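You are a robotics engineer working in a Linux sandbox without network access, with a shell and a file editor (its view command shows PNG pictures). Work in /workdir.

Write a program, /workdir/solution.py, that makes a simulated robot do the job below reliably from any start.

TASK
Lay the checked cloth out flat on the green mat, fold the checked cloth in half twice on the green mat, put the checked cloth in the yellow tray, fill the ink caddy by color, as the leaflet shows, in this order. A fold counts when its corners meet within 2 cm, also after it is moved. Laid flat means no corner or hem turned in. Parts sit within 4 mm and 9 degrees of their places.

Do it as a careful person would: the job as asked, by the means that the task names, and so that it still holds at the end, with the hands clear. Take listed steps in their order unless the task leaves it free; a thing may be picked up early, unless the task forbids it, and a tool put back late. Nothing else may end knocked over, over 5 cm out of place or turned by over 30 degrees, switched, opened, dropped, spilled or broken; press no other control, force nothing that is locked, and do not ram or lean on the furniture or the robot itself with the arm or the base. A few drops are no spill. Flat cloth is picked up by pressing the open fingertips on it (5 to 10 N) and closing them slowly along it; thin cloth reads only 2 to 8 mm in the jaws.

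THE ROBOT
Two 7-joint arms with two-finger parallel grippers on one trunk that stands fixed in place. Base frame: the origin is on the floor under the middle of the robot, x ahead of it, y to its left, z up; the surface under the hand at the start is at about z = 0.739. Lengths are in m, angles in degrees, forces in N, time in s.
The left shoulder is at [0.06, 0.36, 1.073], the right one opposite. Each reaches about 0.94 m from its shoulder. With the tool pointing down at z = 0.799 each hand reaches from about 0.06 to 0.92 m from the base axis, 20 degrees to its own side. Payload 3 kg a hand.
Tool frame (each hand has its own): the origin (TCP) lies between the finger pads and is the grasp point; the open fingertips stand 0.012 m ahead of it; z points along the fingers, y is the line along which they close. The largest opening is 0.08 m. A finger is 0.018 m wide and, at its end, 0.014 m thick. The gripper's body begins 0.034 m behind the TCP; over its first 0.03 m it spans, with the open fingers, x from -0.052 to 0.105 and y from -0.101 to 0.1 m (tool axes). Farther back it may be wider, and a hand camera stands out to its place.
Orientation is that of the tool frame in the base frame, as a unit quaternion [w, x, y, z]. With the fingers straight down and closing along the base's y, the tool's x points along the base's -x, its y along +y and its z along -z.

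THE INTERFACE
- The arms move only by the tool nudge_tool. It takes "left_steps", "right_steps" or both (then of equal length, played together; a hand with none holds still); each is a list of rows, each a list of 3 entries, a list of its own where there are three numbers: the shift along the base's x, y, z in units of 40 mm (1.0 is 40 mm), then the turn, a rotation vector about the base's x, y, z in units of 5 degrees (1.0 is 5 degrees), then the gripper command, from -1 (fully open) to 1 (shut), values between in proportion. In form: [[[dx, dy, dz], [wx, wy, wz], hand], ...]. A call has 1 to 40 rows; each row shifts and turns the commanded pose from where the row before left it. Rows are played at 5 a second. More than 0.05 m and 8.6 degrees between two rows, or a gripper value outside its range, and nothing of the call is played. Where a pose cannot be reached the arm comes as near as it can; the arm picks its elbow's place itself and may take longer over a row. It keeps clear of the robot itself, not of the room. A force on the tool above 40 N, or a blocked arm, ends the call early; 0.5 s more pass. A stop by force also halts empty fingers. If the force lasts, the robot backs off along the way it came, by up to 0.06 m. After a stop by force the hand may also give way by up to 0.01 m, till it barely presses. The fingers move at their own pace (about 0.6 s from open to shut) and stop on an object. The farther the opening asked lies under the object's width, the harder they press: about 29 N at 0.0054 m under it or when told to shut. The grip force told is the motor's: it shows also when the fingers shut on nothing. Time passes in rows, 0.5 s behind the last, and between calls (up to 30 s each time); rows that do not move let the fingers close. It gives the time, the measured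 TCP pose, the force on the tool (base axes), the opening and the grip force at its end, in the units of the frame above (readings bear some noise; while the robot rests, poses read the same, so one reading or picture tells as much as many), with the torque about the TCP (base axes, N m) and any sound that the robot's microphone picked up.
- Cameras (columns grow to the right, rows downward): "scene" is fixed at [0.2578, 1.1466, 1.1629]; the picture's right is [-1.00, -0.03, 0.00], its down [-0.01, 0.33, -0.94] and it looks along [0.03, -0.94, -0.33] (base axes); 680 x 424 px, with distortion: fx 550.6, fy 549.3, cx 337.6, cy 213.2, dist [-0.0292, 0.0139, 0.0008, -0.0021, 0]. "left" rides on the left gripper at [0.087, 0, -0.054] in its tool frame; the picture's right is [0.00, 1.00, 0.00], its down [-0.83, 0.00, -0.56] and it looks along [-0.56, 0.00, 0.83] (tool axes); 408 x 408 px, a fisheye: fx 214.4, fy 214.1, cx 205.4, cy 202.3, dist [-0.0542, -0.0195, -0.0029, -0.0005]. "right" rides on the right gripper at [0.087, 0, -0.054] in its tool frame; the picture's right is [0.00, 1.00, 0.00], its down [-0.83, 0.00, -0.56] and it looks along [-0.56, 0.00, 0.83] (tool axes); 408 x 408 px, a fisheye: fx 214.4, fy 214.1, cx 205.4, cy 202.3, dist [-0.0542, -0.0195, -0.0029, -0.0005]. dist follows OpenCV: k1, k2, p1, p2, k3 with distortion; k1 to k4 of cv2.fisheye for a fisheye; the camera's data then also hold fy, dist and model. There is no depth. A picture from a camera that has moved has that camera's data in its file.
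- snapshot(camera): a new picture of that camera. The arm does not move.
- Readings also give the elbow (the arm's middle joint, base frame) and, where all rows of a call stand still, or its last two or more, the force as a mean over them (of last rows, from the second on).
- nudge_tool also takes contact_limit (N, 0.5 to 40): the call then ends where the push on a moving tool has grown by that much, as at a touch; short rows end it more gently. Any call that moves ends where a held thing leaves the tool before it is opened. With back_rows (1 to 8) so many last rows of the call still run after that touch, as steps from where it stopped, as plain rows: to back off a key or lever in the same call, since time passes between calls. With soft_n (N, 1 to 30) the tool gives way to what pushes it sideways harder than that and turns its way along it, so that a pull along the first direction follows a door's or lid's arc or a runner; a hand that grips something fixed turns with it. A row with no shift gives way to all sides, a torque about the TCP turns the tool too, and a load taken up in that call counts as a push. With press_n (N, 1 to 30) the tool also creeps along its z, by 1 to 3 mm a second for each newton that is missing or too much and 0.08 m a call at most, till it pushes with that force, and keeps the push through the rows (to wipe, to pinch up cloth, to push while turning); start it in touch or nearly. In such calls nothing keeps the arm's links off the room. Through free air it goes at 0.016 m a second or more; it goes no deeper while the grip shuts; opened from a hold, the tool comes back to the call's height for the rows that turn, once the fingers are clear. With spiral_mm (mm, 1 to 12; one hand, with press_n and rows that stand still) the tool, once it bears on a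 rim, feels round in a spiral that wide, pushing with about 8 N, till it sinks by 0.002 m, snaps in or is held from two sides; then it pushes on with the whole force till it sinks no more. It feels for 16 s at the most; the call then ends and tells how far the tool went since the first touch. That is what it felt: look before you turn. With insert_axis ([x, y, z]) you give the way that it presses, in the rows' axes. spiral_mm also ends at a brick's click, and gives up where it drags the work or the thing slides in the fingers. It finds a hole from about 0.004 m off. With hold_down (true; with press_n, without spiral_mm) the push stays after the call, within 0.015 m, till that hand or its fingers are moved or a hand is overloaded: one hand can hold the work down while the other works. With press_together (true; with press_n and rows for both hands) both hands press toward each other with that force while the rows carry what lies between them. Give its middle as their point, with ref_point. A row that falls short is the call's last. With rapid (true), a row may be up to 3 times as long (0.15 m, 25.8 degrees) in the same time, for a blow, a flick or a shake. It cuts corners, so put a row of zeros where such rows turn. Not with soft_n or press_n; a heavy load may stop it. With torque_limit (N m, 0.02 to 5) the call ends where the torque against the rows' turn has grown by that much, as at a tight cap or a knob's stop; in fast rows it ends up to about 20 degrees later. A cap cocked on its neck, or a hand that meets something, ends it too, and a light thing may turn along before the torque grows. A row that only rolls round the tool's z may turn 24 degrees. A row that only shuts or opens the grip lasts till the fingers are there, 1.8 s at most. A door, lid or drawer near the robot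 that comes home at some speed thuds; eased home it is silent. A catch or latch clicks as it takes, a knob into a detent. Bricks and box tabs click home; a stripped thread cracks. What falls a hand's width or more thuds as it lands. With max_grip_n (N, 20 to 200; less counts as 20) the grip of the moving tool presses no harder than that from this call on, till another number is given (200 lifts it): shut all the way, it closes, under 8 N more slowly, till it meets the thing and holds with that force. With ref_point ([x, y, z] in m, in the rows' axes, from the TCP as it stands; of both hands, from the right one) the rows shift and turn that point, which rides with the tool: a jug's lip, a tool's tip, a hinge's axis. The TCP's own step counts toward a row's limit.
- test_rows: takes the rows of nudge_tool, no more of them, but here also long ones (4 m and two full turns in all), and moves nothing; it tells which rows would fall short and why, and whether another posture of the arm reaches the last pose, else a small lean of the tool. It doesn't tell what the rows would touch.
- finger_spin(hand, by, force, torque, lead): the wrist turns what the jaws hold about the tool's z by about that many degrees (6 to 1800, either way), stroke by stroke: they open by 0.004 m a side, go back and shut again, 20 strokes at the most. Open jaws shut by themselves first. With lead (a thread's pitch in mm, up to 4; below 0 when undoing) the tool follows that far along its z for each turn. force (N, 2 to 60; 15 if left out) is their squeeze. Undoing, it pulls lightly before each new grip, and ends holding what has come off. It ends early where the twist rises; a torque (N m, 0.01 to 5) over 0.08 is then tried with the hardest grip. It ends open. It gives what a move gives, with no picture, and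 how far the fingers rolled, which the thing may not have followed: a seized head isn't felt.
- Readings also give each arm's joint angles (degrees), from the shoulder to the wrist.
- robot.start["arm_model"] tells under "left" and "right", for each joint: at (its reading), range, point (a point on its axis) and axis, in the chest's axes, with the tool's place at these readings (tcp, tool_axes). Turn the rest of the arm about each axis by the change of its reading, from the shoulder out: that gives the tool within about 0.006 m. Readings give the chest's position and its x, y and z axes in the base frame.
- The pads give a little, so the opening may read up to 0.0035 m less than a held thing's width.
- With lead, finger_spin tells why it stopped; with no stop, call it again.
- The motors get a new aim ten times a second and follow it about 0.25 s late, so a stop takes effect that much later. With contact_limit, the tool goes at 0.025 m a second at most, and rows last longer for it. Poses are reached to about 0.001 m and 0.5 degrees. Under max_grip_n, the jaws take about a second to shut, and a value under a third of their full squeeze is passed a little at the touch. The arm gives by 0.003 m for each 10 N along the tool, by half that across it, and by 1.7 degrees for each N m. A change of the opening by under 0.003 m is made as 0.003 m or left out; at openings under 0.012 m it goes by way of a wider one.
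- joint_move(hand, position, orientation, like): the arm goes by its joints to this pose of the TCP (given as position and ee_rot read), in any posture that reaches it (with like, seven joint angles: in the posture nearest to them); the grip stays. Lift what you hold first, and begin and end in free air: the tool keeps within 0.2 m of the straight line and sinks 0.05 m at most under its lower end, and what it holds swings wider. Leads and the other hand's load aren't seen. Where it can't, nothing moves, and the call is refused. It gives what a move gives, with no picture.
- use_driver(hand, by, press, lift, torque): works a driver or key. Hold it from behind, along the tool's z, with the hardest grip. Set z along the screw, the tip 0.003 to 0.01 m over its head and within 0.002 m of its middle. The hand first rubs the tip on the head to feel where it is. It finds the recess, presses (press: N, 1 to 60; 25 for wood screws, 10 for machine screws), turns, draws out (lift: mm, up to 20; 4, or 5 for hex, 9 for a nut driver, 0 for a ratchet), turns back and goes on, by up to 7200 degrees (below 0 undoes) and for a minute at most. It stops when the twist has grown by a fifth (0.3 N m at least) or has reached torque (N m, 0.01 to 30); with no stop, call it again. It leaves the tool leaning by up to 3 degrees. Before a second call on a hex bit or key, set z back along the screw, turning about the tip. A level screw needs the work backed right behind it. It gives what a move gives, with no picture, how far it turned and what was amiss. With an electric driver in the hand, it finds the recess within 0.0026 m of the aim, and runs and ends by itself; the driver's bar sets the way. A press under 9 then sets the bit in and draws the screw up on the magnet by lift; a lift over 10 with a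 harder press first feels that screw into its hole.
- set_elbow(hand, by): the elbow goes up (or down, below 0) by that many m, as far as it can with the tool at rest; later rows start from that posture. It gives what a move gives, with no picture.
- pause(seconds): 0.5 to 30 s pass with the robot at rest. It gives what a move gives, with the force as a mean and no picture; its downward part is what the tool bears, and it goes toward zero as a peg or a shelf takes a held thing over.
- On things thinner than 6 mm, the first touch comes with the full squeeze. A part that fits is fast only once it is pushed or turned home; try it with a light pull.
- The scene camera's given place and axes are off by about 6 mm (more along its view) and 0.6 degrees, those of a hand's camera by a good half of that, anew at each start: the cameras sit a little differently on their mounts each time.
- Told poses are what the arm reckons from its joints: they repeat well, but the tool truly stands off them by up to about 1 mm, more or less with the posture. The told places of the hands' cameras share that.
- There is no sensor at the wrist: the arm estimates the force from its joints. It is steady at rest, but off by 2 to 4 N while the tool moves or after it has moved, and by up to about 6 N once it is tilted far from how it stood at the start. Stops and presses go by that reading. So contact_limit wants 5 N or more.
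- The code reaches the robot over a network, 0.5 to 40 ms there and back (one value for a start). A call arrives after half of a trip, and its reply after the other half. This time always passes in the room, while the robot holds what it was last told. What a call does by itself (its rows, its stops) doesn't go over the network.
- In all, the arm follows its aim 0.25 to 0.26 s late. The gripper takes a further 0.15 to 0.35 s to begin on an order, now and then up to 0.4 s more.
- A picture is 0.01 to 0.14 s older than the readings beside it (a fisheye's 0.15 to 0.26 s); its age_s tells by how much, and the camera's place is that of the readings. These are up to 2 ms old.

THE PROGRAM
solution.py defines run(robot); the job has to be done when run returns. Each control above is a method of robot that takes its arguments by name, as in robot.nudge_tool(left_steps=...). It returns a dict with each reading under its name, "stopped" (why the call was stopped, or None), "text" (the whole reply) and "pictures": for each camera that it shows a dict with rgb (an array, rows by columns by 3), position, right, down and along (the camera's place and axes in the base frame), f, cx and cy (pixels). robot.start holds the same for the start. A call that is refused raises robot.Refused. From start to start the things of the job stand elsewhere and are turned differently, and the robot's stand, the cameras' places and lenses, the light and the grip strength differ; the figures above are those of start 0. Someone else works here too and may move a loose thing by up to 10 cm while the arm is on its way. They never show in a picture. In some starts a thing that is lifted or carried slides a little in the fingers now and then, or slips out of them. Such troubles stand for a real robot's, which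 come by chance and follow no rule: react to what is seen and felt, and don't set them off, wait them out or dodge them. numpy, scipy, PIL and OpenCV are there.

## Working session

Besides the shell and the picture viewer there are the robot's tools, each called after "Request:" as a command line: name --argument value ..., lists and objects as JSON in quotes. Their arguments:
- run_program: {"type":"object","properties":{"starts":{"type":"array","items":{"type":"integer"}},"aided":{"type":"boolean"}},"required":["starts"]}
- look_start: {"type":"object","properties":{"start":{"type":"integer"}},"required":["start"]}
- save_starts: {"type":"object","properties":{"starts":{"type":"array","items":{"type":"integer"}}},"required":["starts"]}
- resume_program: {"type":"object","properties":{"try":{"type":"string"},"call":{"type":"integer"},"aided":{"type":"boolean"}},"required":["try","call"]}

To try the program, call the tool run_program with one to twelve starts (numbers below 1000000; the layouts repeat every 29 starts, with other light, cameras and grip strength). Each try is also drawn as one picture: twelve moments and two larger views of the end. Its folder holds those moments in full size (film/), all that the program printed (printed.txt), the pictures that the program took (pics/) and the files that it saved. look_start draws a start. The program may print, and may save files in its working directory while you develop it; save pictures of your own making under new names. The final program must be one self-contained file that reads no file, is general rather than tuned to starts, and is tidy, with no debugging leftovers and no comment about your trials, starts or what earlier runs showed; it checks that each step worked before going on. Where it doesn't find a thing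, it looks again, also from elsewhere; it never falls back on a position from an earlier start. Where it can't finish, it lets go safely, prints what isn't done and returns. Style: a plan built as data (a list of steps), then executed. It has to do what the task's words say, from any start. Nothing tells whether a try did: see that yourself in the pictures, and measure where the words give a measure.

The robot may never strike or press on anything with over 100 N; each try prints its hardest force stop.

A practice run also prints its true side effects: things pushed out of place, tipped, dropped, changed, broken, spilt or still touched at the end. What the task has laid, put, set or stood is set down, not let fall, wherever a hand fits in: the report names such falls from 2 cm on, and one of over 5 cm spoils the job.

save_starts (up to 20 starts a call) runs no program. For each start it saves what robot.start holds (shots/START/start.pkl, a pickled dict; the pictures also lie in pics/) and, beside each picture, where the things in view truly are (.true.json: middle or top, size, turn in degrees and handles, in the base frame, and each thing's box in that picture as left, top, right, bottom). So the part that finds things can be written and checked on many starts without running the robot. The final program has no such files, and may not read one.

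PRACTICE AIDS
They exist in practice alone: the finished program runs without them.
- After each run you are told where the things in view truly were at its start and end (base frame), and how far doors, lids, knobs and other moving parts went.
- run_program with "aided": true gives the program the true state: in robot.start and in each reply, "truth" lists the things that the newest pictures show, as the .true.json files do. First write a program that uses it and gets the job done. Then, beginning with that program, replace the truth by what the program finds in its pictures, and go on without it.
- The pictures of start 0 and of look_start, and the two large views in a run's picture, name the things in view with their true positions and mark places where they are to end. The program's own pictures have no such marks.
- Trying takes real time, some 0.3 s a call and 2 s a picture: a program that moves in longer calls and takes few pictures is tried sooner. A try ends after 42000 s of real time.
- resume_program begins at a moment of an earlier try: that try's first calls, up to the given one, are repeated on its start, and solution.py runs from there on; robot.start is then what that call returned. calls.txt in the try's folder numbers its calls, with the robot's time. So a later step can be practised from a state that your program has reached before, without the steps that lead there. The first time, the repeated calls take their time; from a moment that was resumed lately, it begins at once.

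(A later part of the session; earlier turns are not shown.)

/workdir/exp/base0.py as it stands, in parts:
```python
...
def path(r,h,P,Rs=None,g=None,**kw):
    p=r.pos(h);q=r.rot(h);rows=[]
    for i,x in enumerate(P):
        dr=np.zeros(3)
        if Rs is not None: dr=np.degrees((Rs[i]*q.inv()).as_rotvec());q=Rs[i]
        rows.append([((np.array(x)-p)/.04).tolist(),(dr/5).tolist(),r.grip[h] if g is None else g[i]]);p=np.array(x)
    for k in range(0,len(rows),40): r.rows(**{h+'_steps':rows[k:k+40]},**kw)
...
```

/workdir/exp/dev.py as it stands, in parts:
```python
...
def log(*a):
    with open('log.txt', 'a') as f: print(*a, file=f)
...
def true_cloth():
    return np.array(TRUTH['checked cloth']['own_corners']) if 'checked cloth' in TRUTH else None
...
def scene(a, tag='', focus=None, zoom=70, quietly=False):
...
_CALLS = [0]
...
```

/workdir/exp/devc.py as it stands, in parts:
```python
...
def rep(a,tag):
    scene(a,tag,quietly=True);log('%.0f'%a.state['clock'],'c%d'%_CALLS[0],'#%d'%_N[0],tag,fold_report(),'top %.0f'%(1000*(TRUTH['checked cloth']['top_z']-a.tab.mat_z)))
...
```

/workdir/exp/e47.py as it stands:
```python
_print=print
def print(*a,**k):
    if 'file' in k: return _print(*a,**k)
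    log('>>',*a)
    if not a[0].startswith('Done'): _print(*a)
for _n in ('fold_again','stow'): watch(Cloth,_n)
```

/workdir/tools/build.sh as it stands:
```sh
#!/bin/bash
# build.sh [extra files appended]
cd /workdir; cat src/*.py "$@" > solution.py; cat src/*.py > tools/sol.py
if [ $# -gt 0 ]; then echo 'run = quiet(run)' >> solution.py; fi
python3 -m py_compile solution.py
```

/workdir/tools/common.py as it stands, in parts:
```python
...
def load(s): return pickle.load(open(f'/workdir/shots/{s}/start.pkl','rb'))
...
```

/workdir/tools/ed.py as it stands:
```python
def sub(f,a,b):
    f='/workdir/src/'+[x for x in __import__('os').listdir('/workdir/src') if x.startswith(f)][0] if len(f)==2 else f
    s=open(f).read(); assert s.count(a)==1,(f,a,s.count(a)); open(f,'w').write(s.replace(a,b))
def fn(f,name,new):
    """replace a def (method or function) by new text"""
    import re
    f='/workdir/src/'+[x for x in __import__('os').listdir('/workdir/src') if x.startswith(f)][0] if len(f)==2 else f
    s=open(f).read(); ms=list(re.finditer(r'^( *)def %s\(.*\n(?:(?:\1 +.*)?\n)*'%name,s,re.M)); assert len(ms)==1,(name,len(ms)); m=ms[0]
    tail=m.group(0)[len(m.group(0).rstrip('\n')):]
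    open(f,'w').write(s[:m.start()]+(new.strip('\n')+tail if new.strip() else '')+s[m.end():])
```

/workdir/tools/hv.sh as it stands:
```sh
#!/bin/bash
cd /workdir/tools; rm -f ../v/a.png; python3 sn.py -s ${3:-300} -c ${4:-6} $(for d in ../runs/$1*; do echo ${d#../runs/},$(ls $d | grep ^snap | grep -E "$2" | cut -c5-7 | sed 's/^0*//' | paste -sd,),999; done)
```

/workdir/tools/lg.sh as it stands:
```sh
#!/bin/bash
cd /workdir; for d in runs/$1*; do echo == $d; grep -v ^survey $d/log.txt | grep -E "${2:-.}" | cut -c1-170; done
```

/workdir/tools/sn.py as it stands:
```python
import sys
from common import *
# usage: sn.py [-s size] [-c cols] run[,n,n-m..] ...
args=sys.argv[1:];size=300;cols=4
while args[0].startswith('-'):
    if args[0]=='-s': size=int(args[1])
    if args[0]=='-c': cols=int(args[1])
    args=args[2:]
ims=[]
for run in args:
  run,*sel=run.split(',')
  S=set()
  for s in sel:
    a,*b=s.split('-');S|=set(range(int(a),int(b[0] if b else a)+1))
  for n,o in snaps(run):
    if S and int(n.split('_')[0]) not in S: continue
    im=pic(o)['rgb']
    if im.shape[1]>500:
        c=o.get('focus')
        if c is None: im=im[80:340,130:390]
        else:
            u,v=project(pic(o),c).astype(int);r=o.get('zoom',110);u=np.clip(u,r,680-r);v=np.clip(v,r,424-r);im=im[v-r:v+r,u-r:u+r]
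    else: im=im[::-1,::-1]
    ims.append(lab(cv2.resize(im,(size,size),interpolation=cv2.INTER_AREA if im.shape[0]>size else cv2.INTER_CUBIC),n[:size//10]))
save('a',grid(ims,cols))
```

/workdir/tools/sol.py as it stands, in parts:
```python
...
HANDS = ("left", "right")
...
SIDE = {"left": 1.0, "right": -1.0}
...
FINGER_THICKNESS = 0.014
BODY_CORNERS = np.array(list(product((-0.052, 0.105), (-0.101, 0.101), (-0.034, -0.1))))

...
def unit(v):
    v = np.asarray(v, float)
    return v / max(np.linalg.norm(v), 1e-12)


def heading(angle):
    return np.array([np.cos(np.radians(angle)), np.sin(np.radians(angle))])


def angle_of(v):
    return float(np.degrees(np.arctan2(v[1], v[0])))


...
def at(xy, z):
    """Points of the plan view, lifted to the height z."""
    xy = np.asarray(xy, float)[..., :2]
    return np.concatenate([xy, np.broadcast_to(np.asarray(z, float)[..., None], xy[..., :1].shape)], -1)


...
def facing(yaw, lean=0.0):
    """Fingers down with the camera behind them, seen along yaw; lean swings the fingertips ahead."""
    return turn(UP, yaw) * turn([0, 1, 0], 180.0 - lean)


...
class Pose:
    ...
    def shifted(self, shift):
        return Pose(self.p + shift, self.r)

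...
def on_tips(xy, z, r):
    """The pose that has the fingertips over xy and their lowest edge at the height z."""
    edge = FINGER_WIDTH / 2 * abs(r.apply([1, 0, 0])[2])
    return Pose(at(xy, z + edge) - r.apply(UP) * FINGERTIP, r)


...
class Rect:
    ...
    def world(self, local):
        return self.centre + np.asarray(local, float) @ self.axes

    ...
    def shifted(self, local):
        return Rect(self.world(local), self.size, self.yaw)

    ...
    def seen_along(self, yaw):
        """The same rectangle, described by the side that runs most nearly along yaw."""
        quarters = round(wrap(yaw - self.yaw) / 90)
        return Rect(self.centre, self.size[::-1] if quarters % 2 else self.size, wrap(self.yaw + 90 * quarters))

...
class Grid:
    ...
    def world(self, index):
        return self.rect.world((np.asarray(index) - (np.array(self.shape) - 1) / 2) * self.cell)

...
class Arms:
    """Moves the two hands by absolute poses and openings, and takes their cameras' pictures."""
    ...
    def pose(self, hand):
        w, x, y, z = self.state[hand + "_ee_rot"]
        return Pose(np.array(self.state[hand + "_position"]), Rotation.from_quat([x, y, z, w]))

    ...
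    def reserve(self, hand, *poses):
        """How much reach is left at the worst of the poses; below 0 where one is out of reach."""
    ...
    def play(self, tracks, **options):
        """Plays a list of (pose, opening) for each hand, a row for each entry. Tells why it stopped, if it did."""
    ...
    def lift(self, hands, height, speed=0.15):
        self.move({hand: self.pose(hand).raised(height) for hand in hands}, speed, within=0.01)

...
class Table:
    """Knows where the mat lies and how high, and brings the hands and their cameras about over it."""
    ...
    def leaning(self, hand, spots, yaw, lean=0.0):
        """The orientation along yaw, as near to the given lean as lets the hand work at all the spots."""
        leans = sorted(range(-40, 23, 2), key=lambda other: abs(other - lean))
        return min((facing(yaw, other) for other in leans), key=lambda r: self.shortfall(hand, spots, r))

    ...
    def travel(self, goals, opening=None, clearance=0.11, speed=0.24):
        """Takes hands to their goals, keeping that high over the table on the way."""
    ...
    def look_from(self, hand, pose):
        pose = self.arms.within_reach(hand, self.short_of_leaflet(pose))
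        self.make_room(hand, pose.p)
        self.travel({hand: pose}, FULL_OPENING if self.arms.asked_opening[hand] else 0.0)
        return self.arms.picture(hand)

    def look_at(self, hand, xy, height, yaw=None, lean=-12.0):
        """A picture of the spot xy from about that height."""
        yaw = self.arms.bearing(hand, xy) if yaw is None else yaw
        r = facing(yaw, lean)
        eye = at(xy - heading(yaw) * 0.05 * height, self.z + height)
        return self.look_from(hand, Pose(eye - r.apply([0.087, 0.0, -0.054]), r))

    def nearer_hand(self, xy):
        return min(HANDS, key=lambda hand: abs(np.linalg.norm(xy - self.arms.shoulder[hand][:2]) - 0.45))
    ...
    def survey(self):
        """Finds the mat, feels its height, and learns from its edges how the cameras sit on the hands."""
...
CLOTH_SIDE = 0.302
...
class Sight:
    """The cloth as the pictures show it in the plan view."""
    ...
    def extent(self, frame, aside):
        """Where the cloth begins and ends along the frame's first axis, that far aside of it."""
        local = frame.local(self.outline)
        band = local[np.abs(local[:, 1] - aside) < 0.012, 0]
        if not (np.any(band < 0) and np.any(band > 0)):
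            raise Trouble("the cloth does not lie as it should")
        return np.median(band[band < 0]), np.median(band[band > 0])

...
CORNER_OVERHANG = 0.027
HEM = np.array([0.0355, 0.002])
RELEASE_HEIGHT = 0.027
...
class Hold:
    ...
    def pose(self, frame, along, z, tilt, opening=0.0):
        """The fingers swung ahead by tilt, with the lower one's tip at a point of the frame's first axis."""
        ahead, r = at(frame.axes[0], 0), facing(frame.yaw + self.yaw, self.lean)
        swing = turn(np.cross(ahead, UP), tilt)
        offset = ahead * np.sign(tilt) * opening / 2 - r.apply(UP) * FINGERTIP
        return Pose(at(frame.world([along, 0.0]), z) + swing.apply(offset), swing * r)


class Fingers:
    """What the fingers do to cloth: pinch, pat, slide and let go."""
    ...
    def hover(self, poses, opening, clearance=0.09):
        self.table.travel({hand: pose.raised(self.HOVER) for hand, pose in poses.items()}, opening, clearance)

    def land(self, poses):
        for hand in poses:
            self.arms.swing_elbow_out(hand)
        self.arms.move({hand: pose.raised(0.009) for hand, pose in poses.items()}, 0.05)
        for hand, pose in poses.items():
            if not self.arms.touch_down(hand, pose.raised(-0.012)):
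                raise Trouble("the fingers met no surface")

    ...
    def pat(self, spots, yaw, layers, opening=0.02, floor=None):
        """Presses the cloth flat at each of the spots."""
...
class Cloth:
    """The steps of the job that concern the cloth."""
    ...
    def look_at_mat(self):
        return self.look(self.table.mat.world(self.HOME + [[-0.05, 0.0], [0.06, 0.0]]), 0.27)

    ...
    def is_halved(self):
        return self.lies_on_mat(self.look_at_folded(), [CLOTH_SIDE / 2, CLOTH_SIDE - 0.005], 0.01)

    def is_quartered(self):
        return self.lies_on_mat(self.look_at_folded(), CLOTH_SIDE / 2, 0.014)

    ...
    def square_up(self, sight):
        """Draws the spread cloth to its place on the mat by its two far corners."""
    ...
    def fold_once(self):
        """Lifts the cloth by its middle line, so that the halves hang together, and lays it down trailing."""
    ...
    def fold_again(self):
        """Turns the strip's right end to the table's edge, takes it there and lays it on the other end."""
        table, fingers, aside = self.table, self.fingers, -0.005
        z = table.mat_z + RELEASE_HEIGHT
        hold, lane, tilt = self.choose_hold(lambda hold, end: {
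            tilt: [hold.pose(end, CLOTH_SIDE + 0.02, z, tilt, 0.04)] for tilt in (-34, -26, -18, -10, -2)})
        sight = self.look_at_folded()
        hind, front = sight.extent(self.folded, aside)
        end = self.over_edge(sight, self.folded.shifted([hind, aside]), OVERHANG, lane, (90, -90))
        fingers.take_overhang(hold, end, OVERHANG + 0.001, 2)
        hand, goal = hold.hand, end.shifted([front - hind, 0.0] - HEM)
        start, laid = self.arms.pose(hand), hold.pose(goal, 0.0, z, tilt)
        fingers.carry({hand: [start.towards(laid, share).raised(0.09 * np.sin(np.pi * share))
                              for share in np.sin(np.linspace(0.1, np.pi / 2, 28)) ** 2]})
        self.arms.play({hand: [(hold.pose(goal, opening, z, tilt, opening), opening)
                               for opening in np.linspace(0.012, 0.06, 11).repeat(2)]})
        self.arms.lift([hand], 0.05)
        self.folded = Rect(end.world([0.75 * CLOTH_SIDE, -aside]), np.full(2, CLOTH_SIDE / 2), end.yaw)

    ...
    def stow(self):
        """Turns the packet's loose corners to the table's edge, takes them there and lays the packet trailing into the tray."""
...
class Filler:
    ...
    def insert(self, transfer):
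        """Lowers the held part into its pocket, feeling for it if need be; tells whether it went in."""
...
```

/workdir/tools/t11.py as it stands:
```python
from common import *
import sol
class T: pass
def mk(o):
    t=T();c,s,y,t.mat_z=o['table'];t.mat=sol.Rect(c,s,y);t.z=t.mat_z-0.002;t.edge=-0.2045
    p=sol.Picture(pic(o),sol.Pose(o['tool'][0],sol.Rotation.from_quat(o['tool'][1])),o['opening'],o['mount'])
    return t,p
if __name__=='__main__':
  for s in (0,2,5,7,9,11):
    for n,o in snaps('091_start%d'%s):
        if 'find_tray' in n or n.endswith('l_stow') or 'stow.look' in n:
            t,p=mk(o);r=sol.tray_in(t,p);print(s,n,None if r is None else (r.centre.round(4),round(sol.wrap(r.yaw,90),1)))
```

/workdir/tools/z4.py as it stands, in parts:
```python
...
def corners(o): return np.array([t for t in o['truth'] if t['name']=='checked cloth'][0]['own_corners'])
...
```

```bash
cd /workdir; python3 - <<'E'
import sys;sys.path.insert(0,'tools')
from ed import *
sub('60','''        hind, front = sight.extent(self.folded, aside)
''','''        hind, length = sight.extent(self.folded, aside)[0], np.ptp(sight.extent(self.folded, -0.055))
''')
sub('60','end.shifted([front - hind, 0.0] - HEM)','end.shifted([length, 0.0] - HEM)')
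sub('40','''        r = facing(yaw, lean)
        eye = at(xy - heading(yaw) * 0.05 * height, self.z + height)
        return self.look_from(hand, Pose(eye - r.apply([0.087, 0.0, -0.054]), r))
''','''        eye = at(xy - heading(yaw) * 0.05 * height, self.z + height)
        poses = [Pose(eye - r.apply(CAMERA), r) for r in (facing(yaw, lean + more) for more in (0, 7, 14))]
        return self.look_from(hand, max(poses, key=lambda pose: min(self.arms.reserve(hand, pose), 0.02)))
''')
sub('00','BODY_CORNERS =','CAMERA = np.array([0.087, 0.0, -0.054])\nBODY_CORNERS =')
E
cat > exp/e56.py <<'E'
def shape(t,tag):
    scene(t.arms,tag,zoom=110,quietly=True);c=true_cloth()*1000;D=np.linalg.norm(c[:,None]-c,axis=-1)
    log('%.0f'%t.arms.state['clock'],'c%d'%_CALLS[0],'#%d'%_N[0],tag,[int(D[i,i-1]) for i in range(4)],[int(D[0,2]),int(D[1,3])],'top %.0f'%(1000*(TRUTH['checked cloth']['top_z']-t.mat_z)),TRUTH['checked cloth']['lies_open'])
def stretch(c,spots,by,force=8):
    t,a,f=c.table,c.arms,c.fingers
    out=unit(spots['left']-spots['right'])
    starts={h:on_tips(xy,t.mat_z,t.leaning(h,[xy],angle_of(-out*SIDE[h]))) for h,xy in spots.items()}
    t.travel({h:p.shifted(at(out*SIDE[h]*0.02,0.12)) for h,p in starts.items()})
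    f.hover(starts,0.012);f.land(starts)
    st=a.play({h:[(Pose(a.pose(h).p+at(out*SIDE[h]*d,0),p.r),0.012) for d in np.r_[0,0,np.linspace(0,by/2,10),by/2,by/2]] for h,p in starts.items()},press_n=force)
    shape(t,'  pulled');log('   ',st,[a.state[h+'_contact_force'] for h in HANDS])
    a.lift(HANDS,0.03)
def run(robot):
    a=Arms(robot);t=Table(a);t.survey();c=Cloth(t)
    shape(t,'begin')
    c.square_up(c.look_at_mat());shape(t,'squared')
    for i,j in ((0,2),(1,3),(0,1),(2,3),(1,2),(0,3)):
        s=c.look_at_mat();C=s.corners();P=C+np.array([unit(s.middle-x) for x in C])*0.028
        full=CLOTH_SIDE*(2**0.5 if j-i==2 else 1)
        stretch(c,{'left':P[i],'right':P[j]},full-np.linalg.norm(C[i]-C[j])+0.012);shape(t,'str%d%d'%(i,j))
    c.square_up(c.look_at_mat());shape(t,'squared')
    c.fold_once();c.is_halved();c.fold_again();c.is_quartered()
E
tools/build.sh exp/dev.py exp/devc.py exp/e47.py exp/e56.py
```

```text
(no output)
```

Request:
resume_program --try "097_start4" --call 99 --aided true

```text
start 4: the program ran to its end; ended at 302 s after 82 calls; force stops 0; side effects: none; picture: runs/106_start4/film.png
truly, at the start (base frame, m): checked cloth middle [0.459, 0.283, 0.761], its own corners [[0.43, 0.4, 0.743], [0.415, 0.201, 0.745], [0.528, 0.315, 0.743], [0.445, 0.331, 0.752]], 25% lying open; green mat top [0.61, -0.038, 0.744], turned -83.0 degrees; yellow tray top [0.729, 0.317, 0.746], turned -102.0 degrees; pink ink cube middle [0.5, -0.355, 0.753], turned -6.0 degrees; pink dauber middle [0.592, -0.385, 0.768], turned -74.0 degrees; pink ink refill middle [0.61, -0.32, 0.772], turned -174.0 degrees; yellow ink cube middle [0.474, -0.425, 0.753], turned 15.0 degrees; yellow dauber middle [0.569, -0.329, 0.768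], turned -80.0 degrees; yellow ink refill middle [0.499, -0.478, 0.772], turned 162.0 degrees; blue ink cube middle [0.558, -0.269, 0.753], turned 104.0 degrees; blue dauber middle [0.641, -0.384, 0.768], turned 95.0 degrees; blue ink refill middle [0.518, -0.402, 0.772], turned 6.0 degrees; oak ink caddy middle [0.744, -0.349, 0.753], turned -83.0 degrees; yellow tray middle [0.729, 0.317, 0.756], turned -102.0 degrees; folded blue baby t-shirt middle [0.537, 0.552, 0.771]; folded blue baby t-shirt middle [0.532, 0.546, 0.752]
truly, at the end (base frame, m): checked cloth middle [0.623, -0.006, 0.747], its own corners [[0.503, -0.176, 0.753], [0.788, -0.136, 0.751], [0.744, 0.153, 0.75], [0.453, 0.105, 0.76]], 94% lying open; green mat top [0.61, -0.038, 0.744], turned -83.0 degrees; yellow tray top [0.729, 0.317, 0.746], turned -102.0 degrees; pink ink cube middle [0.5, -0.355, 0.753], turned -6.0 degrees; pink dauber middle [0.592, -0.385, 0.768], turned -74.0 degrees; pink ink refill middle [0.61, -0.32, 0.772], turned -174.0 degrees; yellow ink cube middle [0.474, -0.425, 0.753], turned 15.0 degrees; yellow dauber middle [0.569, -0.329, 0.768], turned -80.0 degrees; yellow ink refill middle [0.499, -0.478, 0.772], turned 162.0 degrees; blue ink cube middle [0.558, -0.269, 0.753], turned 104.0 degrees; blue dauber middle [0.641, -0.384, 0.768], turned 95.0 degrees; blue ink refill middle [0.518, -0.402, 0.772], turned 6.0 degrees; ink caddy leaflet middle [0.929, -0.032, 0.875], turned -89.0 degrees; oak ink caddy middle [0.744, -0.349, 0.753], turned -83.0 degrees
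CRASH Trouble('a hand cannot reach its goal') [('run', 2123), ('stretch', 2111), ('travel', 567), ('move', 390)]
```

```bash
cd /workdir; tools/lg.sh 106 | grep -v sight; tools/hv.sh 106 "_s_(begin|squared|str|pat|fold_ag)" 320 6
```

```text
== runs/106_start4
168 c1 #1 begin [275, 287, 287, 283] [411, 389] top 20 0.95
199 c20 #4 slide 11.8 sides [274, 285, 287, 284] top 20 0.95
199 c21 #5 squared [274, 285, 287, 284] [410, 389] top 20 0.95
224 c36 #8   pulled [288, 292, 290, 288] [429, 390] top 20 0.97
    None [[-1.6, 1.1, 8.8], [2.1, 1.7, 8.4]]
225 c38 #9 str02 [282, 292, 288, 286] [422, 389] top 20 0.96
251 c53 #12   pulled [301, 301, 293, 295] [408, 434] top 9 1.0
    None [[3.4, -0.3, 7.2], [-3.6, 1.6, 7.6]]
252 c55 #13 str13 [286, 289, 289, 285] [401, 411] top 16 0.94
281 c70 #16   pulled [291, 287, 289, 305] [410, 419] top 10 0.95
    None [[-5.6, 0.8, 8.7], [4.3, -0.3, 8.6]]
282 c72 #17 str01 [285, 287, 292, 295] [407, 412] top 16 0.94
   !! 300.3 travel.move.glide left hand out of reach, approached as far as the arm can: row 24 (row 24: the arm would meet the other arm; sh
   !! 301.2 travel.move.glide left hand out of reach, approached as far as the arm can: row 1 (row 1: the arm would meet the other arm; shor
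   !! 301.9 travel.move.glide left hand out of reach, approached as far as the arm can: row 1 (row 1: the arm would meet the other arm; shor
>> CRASH Trouble('a hand cannot reach its goal') [('run', 2123), ('stretch', 2111), ('travel', 567), ('move', 390)]
```

View /workdir/v/a.png

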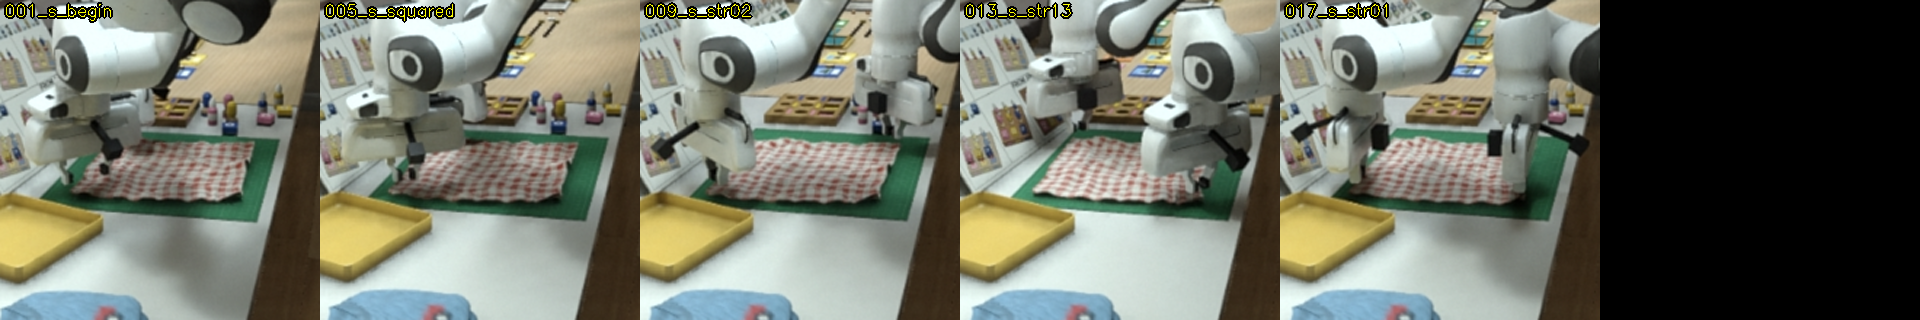

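```bash
cd /workdir; awk '$2>246 && $2<254' runs/106_start4/calls.txt | head; sed -n '1,/^def run/p' exp/e56.py | head -n -1 > exp/devs.py; cat > exp/e57.py <<'E'
def run(robot):
    a=Arms(robot);t=Table(a);t.survey();c=Cloth(t)
    shape(t,'begin')
    a.state=robot.pause(seconds=30);shape(t,'held')
    a.lift(HANDS,0.03);shape(t,'free')
    a.state=robot.pause(seconds=20);shape(t,'later')
E
tools/build.sh exp/dev.py exp/devc.py exp/e47.py exp/devs.py exp/e57.py
```

```text
149 246.2 s nudge_tool
150 247.7 s nudge_tool
151 251.0 s nudge_tool
152 251.0 s snapshot
153 252.3 s nudge_tool
154 252.3 s snapshot
155 253.7 s nudge_tool
```

Request:
resume_program --try "106_start4" --call 152 --aided true

```text
start 4: the program ran to its end; ended at 303 s after 7 calls; force stops 0; side effects: none; picture: runs/107_start4/film.png
truly, at the start (base frame, m): checked cloth middle [0.459, 0.283, 0.761], its own corners [[0.43, 0.4, 0.743], [0.415, 0.201, 0.745], [0.528, 0.315, 0.743], [0.445, 0.331, 0.752]], 25% lying open; green mat top [0.61, -0.038, 0.744], turned -83.0 degrees; yellow tray top [0.729, 0.317, 0.746], turned -102.0 degrees; pink ink cube middle [0.5, -0.355, 0.753], turned -6.0 degrees; pink dauber middle [0.592, -0.385, 0.768], turned -74.0 degrees; pink ink refill middle [0.61, -0.32, 0.772], turned -174.0 degrees; yellow ink cube middle [0.474, -0.425, 0.753], turned 15.0 degrees; yellow dauber middle [0.569, -0.329, 0.768], turned -80.0 degrees; yellow ink refill middle [0.499, -0.478, 0.772], turned 162.0 degrees; blue ink cube middle [0.558, -0.269, 0.753], turned 104.0 degrees; blue dauber middle [0.641, -0.384, 0.768], turned 95.0 degrees; blue ink refill middle [0.518, -0.402, 0.772], turned 6.0 degrees; oak ink caddy middle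 [0.744, -0.349, 0.753], turned -83.0 degrees; yellow tray middle [0.729, 0.317, 0.756], turned -102.0 degrees; folded blue baby t-shirt middle [0.537, 0.552, 0.771]; folded blue baby t-shirt middle [0.532, 0.546, 0.752]
truly, at the end (base frame, m): checked cloth middle [0.627, -0.01, 0.747], its own corners [[0.506, -0.179, 0.753], [0.792, -0.138, 0.75], [0.741, 0.147, 0.749], [0.458, 0.103, 0.76]], 93% lying open; green mat top [0.61, -0.038, 0.744], turned -83.0 degrees; yellow tray top [0.729, 0.317, 0.746], turned -102.0 degrees; pink ink cube middle [0.5, -0.355, 0.753], turned -6.0 degrees; pink dauber middle [0.592, -0.385, 0.768], turned -74.0 degrees; pink ink refill middle [0.61, -0.32, 0.772], turned -174.0 degrees; yellow ink cube middle [0.474, -0.425, 0.753], turned 15.0 degrees; yellow dauber middle [0.569, -0.329, 0.768], turned -80.0 degrees; yellow ink refill middle [0.499, -0.478, 0.772], turned 162.0 degrees; blue ink cube middle [0.558, -0.269, 0.753], turned 104.0 degrees; ink caddy leaflet middle [0.929, -0.032, 0.875], turned -89.0 degrees; oak ink caddy middle [0.744, -0.349, 0.753], turned -83.0 degrees; yellow tray middle [0.729, 0.317, 0.756], turned -102.0 degrees
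```

```bash
cd /workdir; tools/lg.sh 107 | grep -v sight; cd tools; python3 sn.py -s 400 -c 4 106_start4,2,10,14,18
```

```text
== runs/107_start4
251 c1 #1 begin [301, 301, 293, 295] [408, 434] top 9 1.0
282 c2 #2 held [301, 301, 293, 295] [408, 434] top 9 1.0
283 c4 #3 free [286, 288, 289, 286] [401, 411] top 16 0.93
303 c5 #4 later [286, 288, 289, 286] [401, 411] top 16 0.93
```

View /workdir/v/a.png

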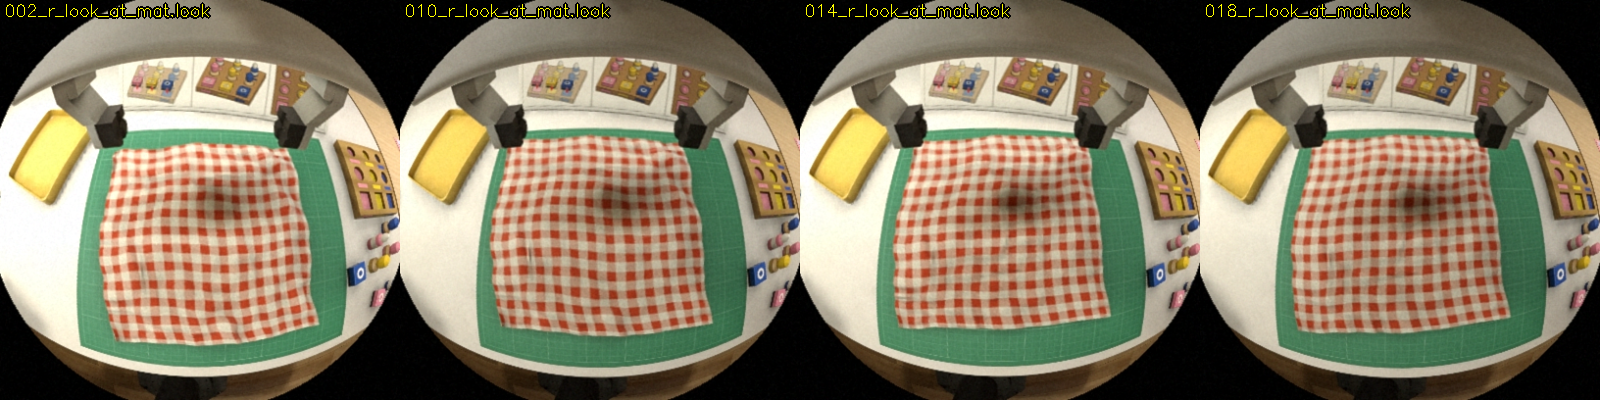

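```bash
cd /workdir; python3 - <<'E'
import sys;sys.path.insert(0,'tools')
from ed import *
sub('60','HEM = np.array([0.0355, 0.002])','HEM = np.array([0.036, 0.002])')
E
cd tools; python3 - <<'E'
from common import *
from t11 import mk
import sol,glob
for d in sorted(glob.glob('../runs/104*')):
    F=[f for f in sorted(glob.glob(d+'/snap*look_at_folded*'))][2:4]
    if len(F)<2: continue
    P=[mk(pickle.load(open(f,'rb'))) for f in F];t=P[0][0]
    s=sol.Sight(t,[p[1] for p in P],0.005);r=s.rect.seen_along(t.mat.yaw+90)
    print(d[-3:],[(np.array(s.extent(r,a))*1000).round().astype(int).tolist() for a in (0.055,-0.005,-0.055)])
E
cd ..; cat > exp/e57.py <<'E'
def run(robot):
    a=Arms(robot);t=Table(a);t.survey();c=Cloth(t)
    a.lift(HANDS,0.03);shape(t,'free')
    c.square_up(c.look_at_mat());shape(t,'squared')
    c.fold_once();c.is_halved();c.fold_again();c.is_quartered();c.stow()
_dr=Fingers.draw
def _d(s,*a): _dr(s,*a);rep(s.arms,'draw')
Fingers.draw=_d
E
tools/build.sh exp/dev.py exp/devc.py exp/e47.py exp/devs.py exp/e57.py
```

```text
116 [[-154, 148], [-149, 149], [-147, 153]]
117 [[-151, 147], [-146, 148], [-147, 151]]
118 [[-152, 146], [-146, 147], [-148, 151]]
119 [[-152, 148], [-147, 148], [-149, 152]]
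121 [[-147, 142], [-144, 146], [-147, 151]]
124 [[-152, 148], [-147, 149], [-148, 152]]
125 [[-151, 144], [-144, 146], [-146, 151]]
126 [[-151, 148], [-146, 149], [-149, 151]]
127 [[-152, 148], [-146, 148], [-148, 152]]
128 [[-153, 148], [-147, 148], [-148, 151]]
130 [[-152, 147], [-146, 148], [-148, 152]]
```

Request:
resume_program --try "106_start4" --call 152 --aided true

```text
start 4: the program ran to its end; ended at 476 s after 136 calls; force stops 0; side effects: none; picture: runs/108_start4/film.png
truly, at the start (base frame, m): checked cloth middle [0.459, 0.283, 0.761], its own corners [[0.43, 0.4, 0.743], [0.415, 0.201, 0.745], [0.528, 0.315, 0.743], [0.445, 0.331, 0.752]], 25% lying open; green mat top [0.61, -0.038, 0.744], turned -83.0 degrees; yellow tray top [0.729, 0.317, 0.746], turned -102.0 degrees; pink ink cube middle [0.5, -0.355, 0.753], turned -6.0 degrees; pink dauber middle [0.592, -0.385, 0.768], turned -74.0 degrees; pink ink refill middle [0.61, -0.32, 0.772], turned -174.0 degrees; yellow ink cube middle [0.474, -0.425, 0.753], turned 15.0 degrees; yellow dauber middle [0.569, -0.329, 0.768], turned -80.0 degrees; yellow ink refill middle [0.499, -0.478, 0.772], turned 162.0 degrees; blue ink cube middle [0.558, -0.269, 0.753], turned 104.0 degrees; blue dauber middle [0.641, -0.384, 0.768], turned 95.0 degrees; blue ink refill middle [0.518, -0.402, 0.772], turned 6.0 degrees; oak ink caddy middle [0.744, -0.349, 0.753], turned -83.0 degrees; yellow tray middle [0.729, 0.317, 0.756], turned -102.0 degrees; folded blue baby t-shirt middle [0.537, 0.552, 0.771]; folded blue baby t-shirt middle [0.532, 0.546, 0.752]
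truly, at the end (base frame, m): checked cloth middle [0.746, 0.33, 0.764], its own corners [[0.647, 0.264, 0.759], [0.646, 0.272, 0.747], [0.672, 0.279, 0.747], [0.711, 0.364, 0.747]], 26% lying open; green mat top [0.61, -0.038, 0.744], turned -83.0 degrees; yellow tray top [0.729, 0.317, 0.746], turned -102.0 degrees; pink ink cube middle [0.5, -0.355, 0.753], turned -6.0 degrees; pink dauber middle [0.592, -0.385, 0.768], turned -74.0 degrees; pink ink refill middle [0.61, -0.32, 0.772], turned -174.0 degrees; yellow ink cube middle [0.474, -0.425, 0.753], turned 15.0 degrees; yellow dauber middle [0.569, -0.329, 0.768], turned -80.0 degrees; yellow ink refill middle [0.499, -0.478, 0.772], turned 162.0 degrees; blue ink cube middle [0.558, -0.269, 0.753], turned 104.0 degrees; blue dauber middle [0.641, -0.384, 0.768], turned 95.0 degrees; blue ink refill middle [0.518, -0.402, 0.772], turned 6.0 degrees; yellow tray middle [0.729, 0.317, 0.756], turned -102.0 degrees; folded blue baby t-shirt middle [0.537, 0.552, 0.771]; folded blue baby t-shirt middle [0.532, 0.546, 0.752]; ink caddy leaflet middle [0.929, -0.032, 0.875], turned -89.0 degrees
```

```bash
cd /workdir; tools/lg.sh 108; tools/hv.sh 108 "_s_(draw|pat|fold_ag|stow)|folded" 320 5
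```

```text
== runs/108_start4
252 c2 #1 free [286, 289, 289, 285] [401, 411] top 16 0.94
   sight [2, 3] at [20,29] size [289,290] yaw 1.9 area 0.93 gaps [9,3,5,2]
276 c18 #4 slide 11.8 sides [287, 287, 289, 286] top 16 0.94
276 c19 #5 squared [287, 287, 289, 286] [403, 410] top 16 0.94
   sight [6, 7] at [17,32] size [287,292] yaw 2.6 area 0.93 gaps [8,2,5,1]
   sight [8] at [16,29] size [284,284] yaw 1.6 area 0.74 gaps [5,9,78,66]
   sight [9] at [19,9] size [288,232] yaw 0.3 area 0.70 gaps [49,46,2,4]
309 c38 #10 pinch 2.2 1.9 sides [287, 261, 290, 233] top 49 0.81
311 c40 #11 draw sides [287, 188, 290, 154] top 109
313 c42 #12 draw HALF [[-23,-5,-5],[-34,-31,-28]] top 186
321 c46 #13 let_go HALF [[-11,-14,-8],[20,-10,-7]] top 23 0.49
340 c53 #14 pat HALF [[-12,-14,-8],[21,-11,-7]] top 14 0.5
   sight [15, 16] at [-61,33] size [150,289] yaw 2.5 area 0.48 gaps [10,3,6,0]
   hold left -90 0 0.09 -26
   sight [17, 18] at [-61,33] size [150,289] yaw 2.1 area 0.48 gaps [9,2,6,1]
366 c69 #19 slide HALF [[3,9,-24],[-9,-20,-7]] top 15 0.49
   sight [20] at [-60,96] size [250,150] yaw 1.4 area 0.41 gaps [2,7,2,9]
   follow [2,4] 1.6
388 c83 #21 take_overhang 3.6 HALF [[-24,7,-23],[-9,-20,-6]] top 45 0.48
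   tilt 30
400 c88 #23 fold_again ALL4 36 [[-16,15,3],[-23,-5,0],[1,7,24]] x680 top 27 0.26
   sight [24] at [-1,98] size [154,149] yaw 2.8 area 0.26 gaps [4,3,4,3]
   hold left -90 0 0.00 20
   sight [27] at [-1,97] size [154,149] yaw 2.9 area 0.26 gaps [4,3,4,3]
429 c105 #28 slide ALL4 40 [[18,0,11],[13,19,4],[-1,-5,33]] x375 top 25 0.26
   sight [29] at [-120,3] size [149,149] yaw 44.7 area 0.24 gaps [4,40,2,2]
   follow [3,4] 1.4
455 c120 #30 take_overhang 3.6 ALL4 69 [[16,0,-26],[-2,19,-57],[1,-9,6]] x385 top 48 0.26
   tilt 30
457 c123 #32 draw sides [139, 11, 31, 109] top 105
459 c125 #33 draw sides [227, 10, 31, 200] top 175
461 c127 #34 draw sides [267, 11, 29, 243] top 256
467 c129 #35 draw sides [268, 10, 30, 244] top 261
469 c132 #37 draw sides [210, 10, 30, 188] top 200
476 c136 #38 stow sides [119, 14, 26, 93] top 60 0.26
```

View /workdir/v/a.png

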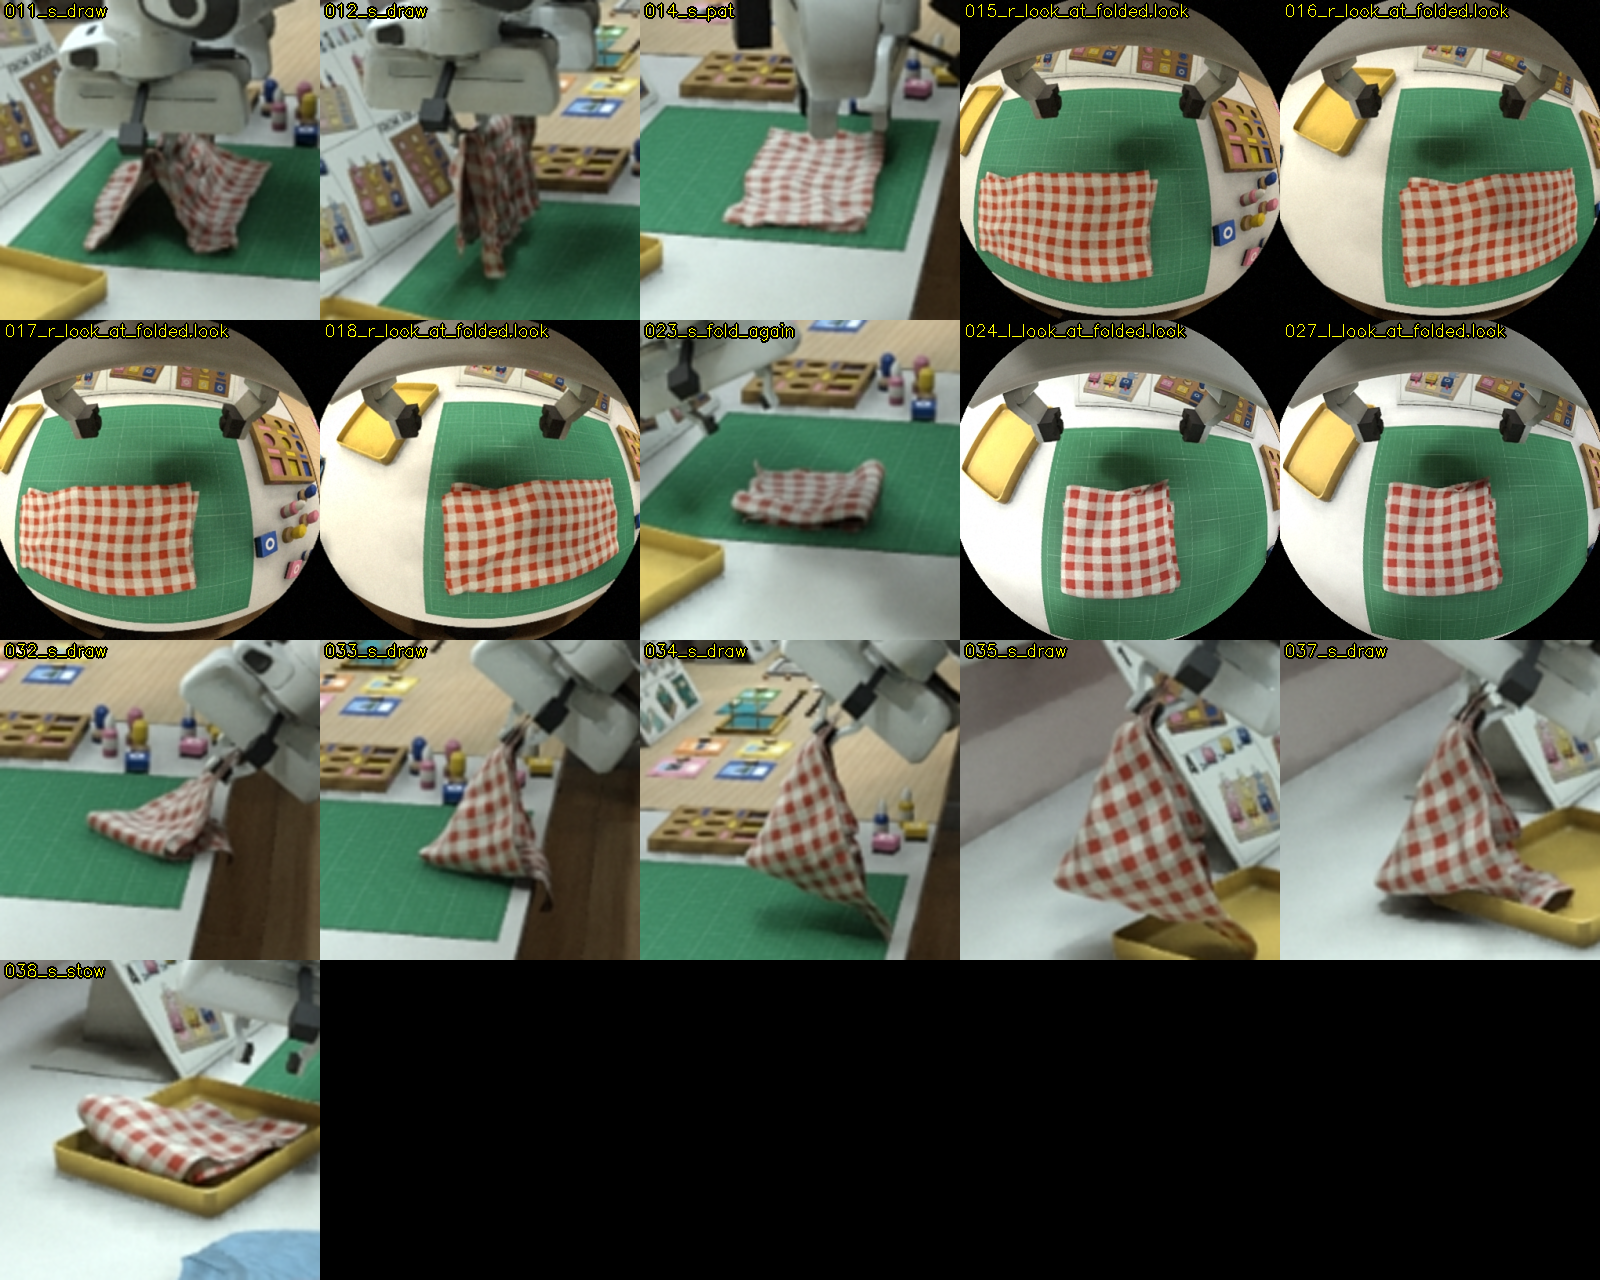

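```bash
cd /workdir; cat > exp/e57.py <<'E'
def run(robot):
    a=Arms(robot);t=Table(a);t.survey();c=Cloth(t)
    a.lift(HANDS,0.03);shape(t,'free')
    for k in range(2):
        s=c.look_at_mat();r=s.rect
        for i,x in enumerate(np.linspace(-0.135,0.135,16)[8*k:8*k+8]):
            Fingers.pat.__closure__[0].cell_contents(c.fingers,r.world([[x,y] for y in np.linspace(-0.13,0.13,10)[::(-1)**i]]),r.yaw,-3,opening=0.002)
        shape(t,'patted')
    c.look_at_mat()
E
tools/build.sh exp/dev.py exp/devc.py exp/e47.py exp/devs.py exp/e57.py
```

```text
(no output)
```

Request:
resume_program --try "106_start4" --call 152 --aided true

```text
start 4: the program ran to its end; ended at 637 s after 115 calls; force stops 2, the hardest at 42 N; side effects: none; picture: runs/109_start4/film.png
truly, at the start (base frame, m): checked cloth middle [0.459, 0.283, 0.761], its own corners [[0.43, 0.4, 0.743], [0.415, 0.201, 0.745], [0.528, 0.315, 0.743], [0.445, 0.331, 0.752]], 25% lying open; green mat top [0.61, -0.038, 0.744], turned -83.0 degrees; yellow tray top [0.729, 0.317, 0.746], turned -102.0 degrees; pink ink cube middle [0.5, -0.355, 0.753], turned -6.0 degrees; pink dauber middle [0.592, -0.385, 0.768], turned -74.0 degrees; pink ink refill middle [0.61, -0.32, 0.772], turned -174.0 degrees; yellow ink cube middle [0.474, -0.425, 0.753], turned 15.0 degrees; yellow dauber middle [0.569, -0.329, 0.768], turned -80.0 degrees; yellow ink refill middle [0.499, -0.478, 0.772], turned 162.0 degrees; blue ink cube middle [0.558, -0.269, 0.753], turned 104.0 degrees; blue dauber middle [0.641, -0.384, 0.768], turned 95.0 degrees; blue ink refill middle [0.518, -0.402, 0.772], turned 6.0 degrees; oak ink caddy middle [0.744, -0.349, 0.753], turned -83.0 degrees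; yellow tray middle [0.729, 0.317, 0.756], turned -102.0 degrees; folded blue baby t-shirt middle [0.537, 0.552, 0.771]; folded blue baby t-shirt middle [0.532, 0.546, 0.752]
truly, at the end (base frame, m): checked cloth middle [0.634, -0.007, 0.747], its own corners [[0.513, -0.179, 0.752], [0.8, -0.133, 0.75], [0.748, 0.152, 0.75], [0.463, 0.104, 0.76]], 95% lying open; green mat top [0.61, -0.038, 0.744], turned -83.0 degrees; yellow tray top [0.729, 0.317, 0.746], turned -102.0 degrees; pink ink cube middle [0.5, -0.355, 0.753], turned -6.0 degrees; pink ink refill middle [0.61, -0.32, 0.772], turned -174.0 degrees; yellow ink cube middle [0.474, -0.425, 0.753], turned 15.0 degrees; yellow dauber middle [0.569, -0.329, 0.768], turned -80.0 degrees; yellow ink refill middle [0.499, -0.478, 0.772], turned 162.0 degrees; blue ink cube middle [0.558, -0.269, 0.753], turned 104.0 degrees; blue dauber middle [0.641, -0.384, 0.768], turned 95.0 degrees; blue ink refill middle [0.518, -0.402, 0.772], turned 6.0 degrees; ink caddy leaflet middle [0.941, -0.031, 0.875], turned -88.0 degrees; folded blue baby t-shirt middle [0.537, 0.552, 0.771]; folded blue baby t-shirt middle [0.532, 0.546, 0.752]; yellow tray middle [0.729, 0.317, 0.756], turned -102.0 degrees; oak ink caddy middle [0.744, -0.349, 0.753], turned -83.0 degrees
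```

```bash
cd /workdir; tools/lg.sh 109; tools/hv.sh 109 "_s_(free|patted)|(02|08)_._look" 400 5
```

```text
== runs/109_start4
252 c2 #1 free [286, 288, 287, 285] [401, 410] top 16 0.93
   sight [2, 3] at [22,26] size [288,292] yaw 2.0 area 0.94 gaps [9,2,4,1]
   !! 350.4 _w.run.pat stopped in row 19 (right hand): the force on the tool passed its limit at 42 N (the readings are from after th
442 c57 #4 patted [288, 288, 289, 286] [403, 411] top 16 0.94
   sight [5, 6] at [24,27] size [287,293] yaw 1.6 area 0.94 gaps [9,3,5,1]
   !! 457.3 _w.run.pat stopped in row 32 (right hand): the force on the tool passed its limit at 40 N (the readings are from after th
628 c110 #7 patted [287, 290, 289, 289] [405, 412] top 16 0.95
   sight [8, 9] at [29,29] size [292,290] yaw 2.2 area 0.94 gaps [10,2,4,1]
```

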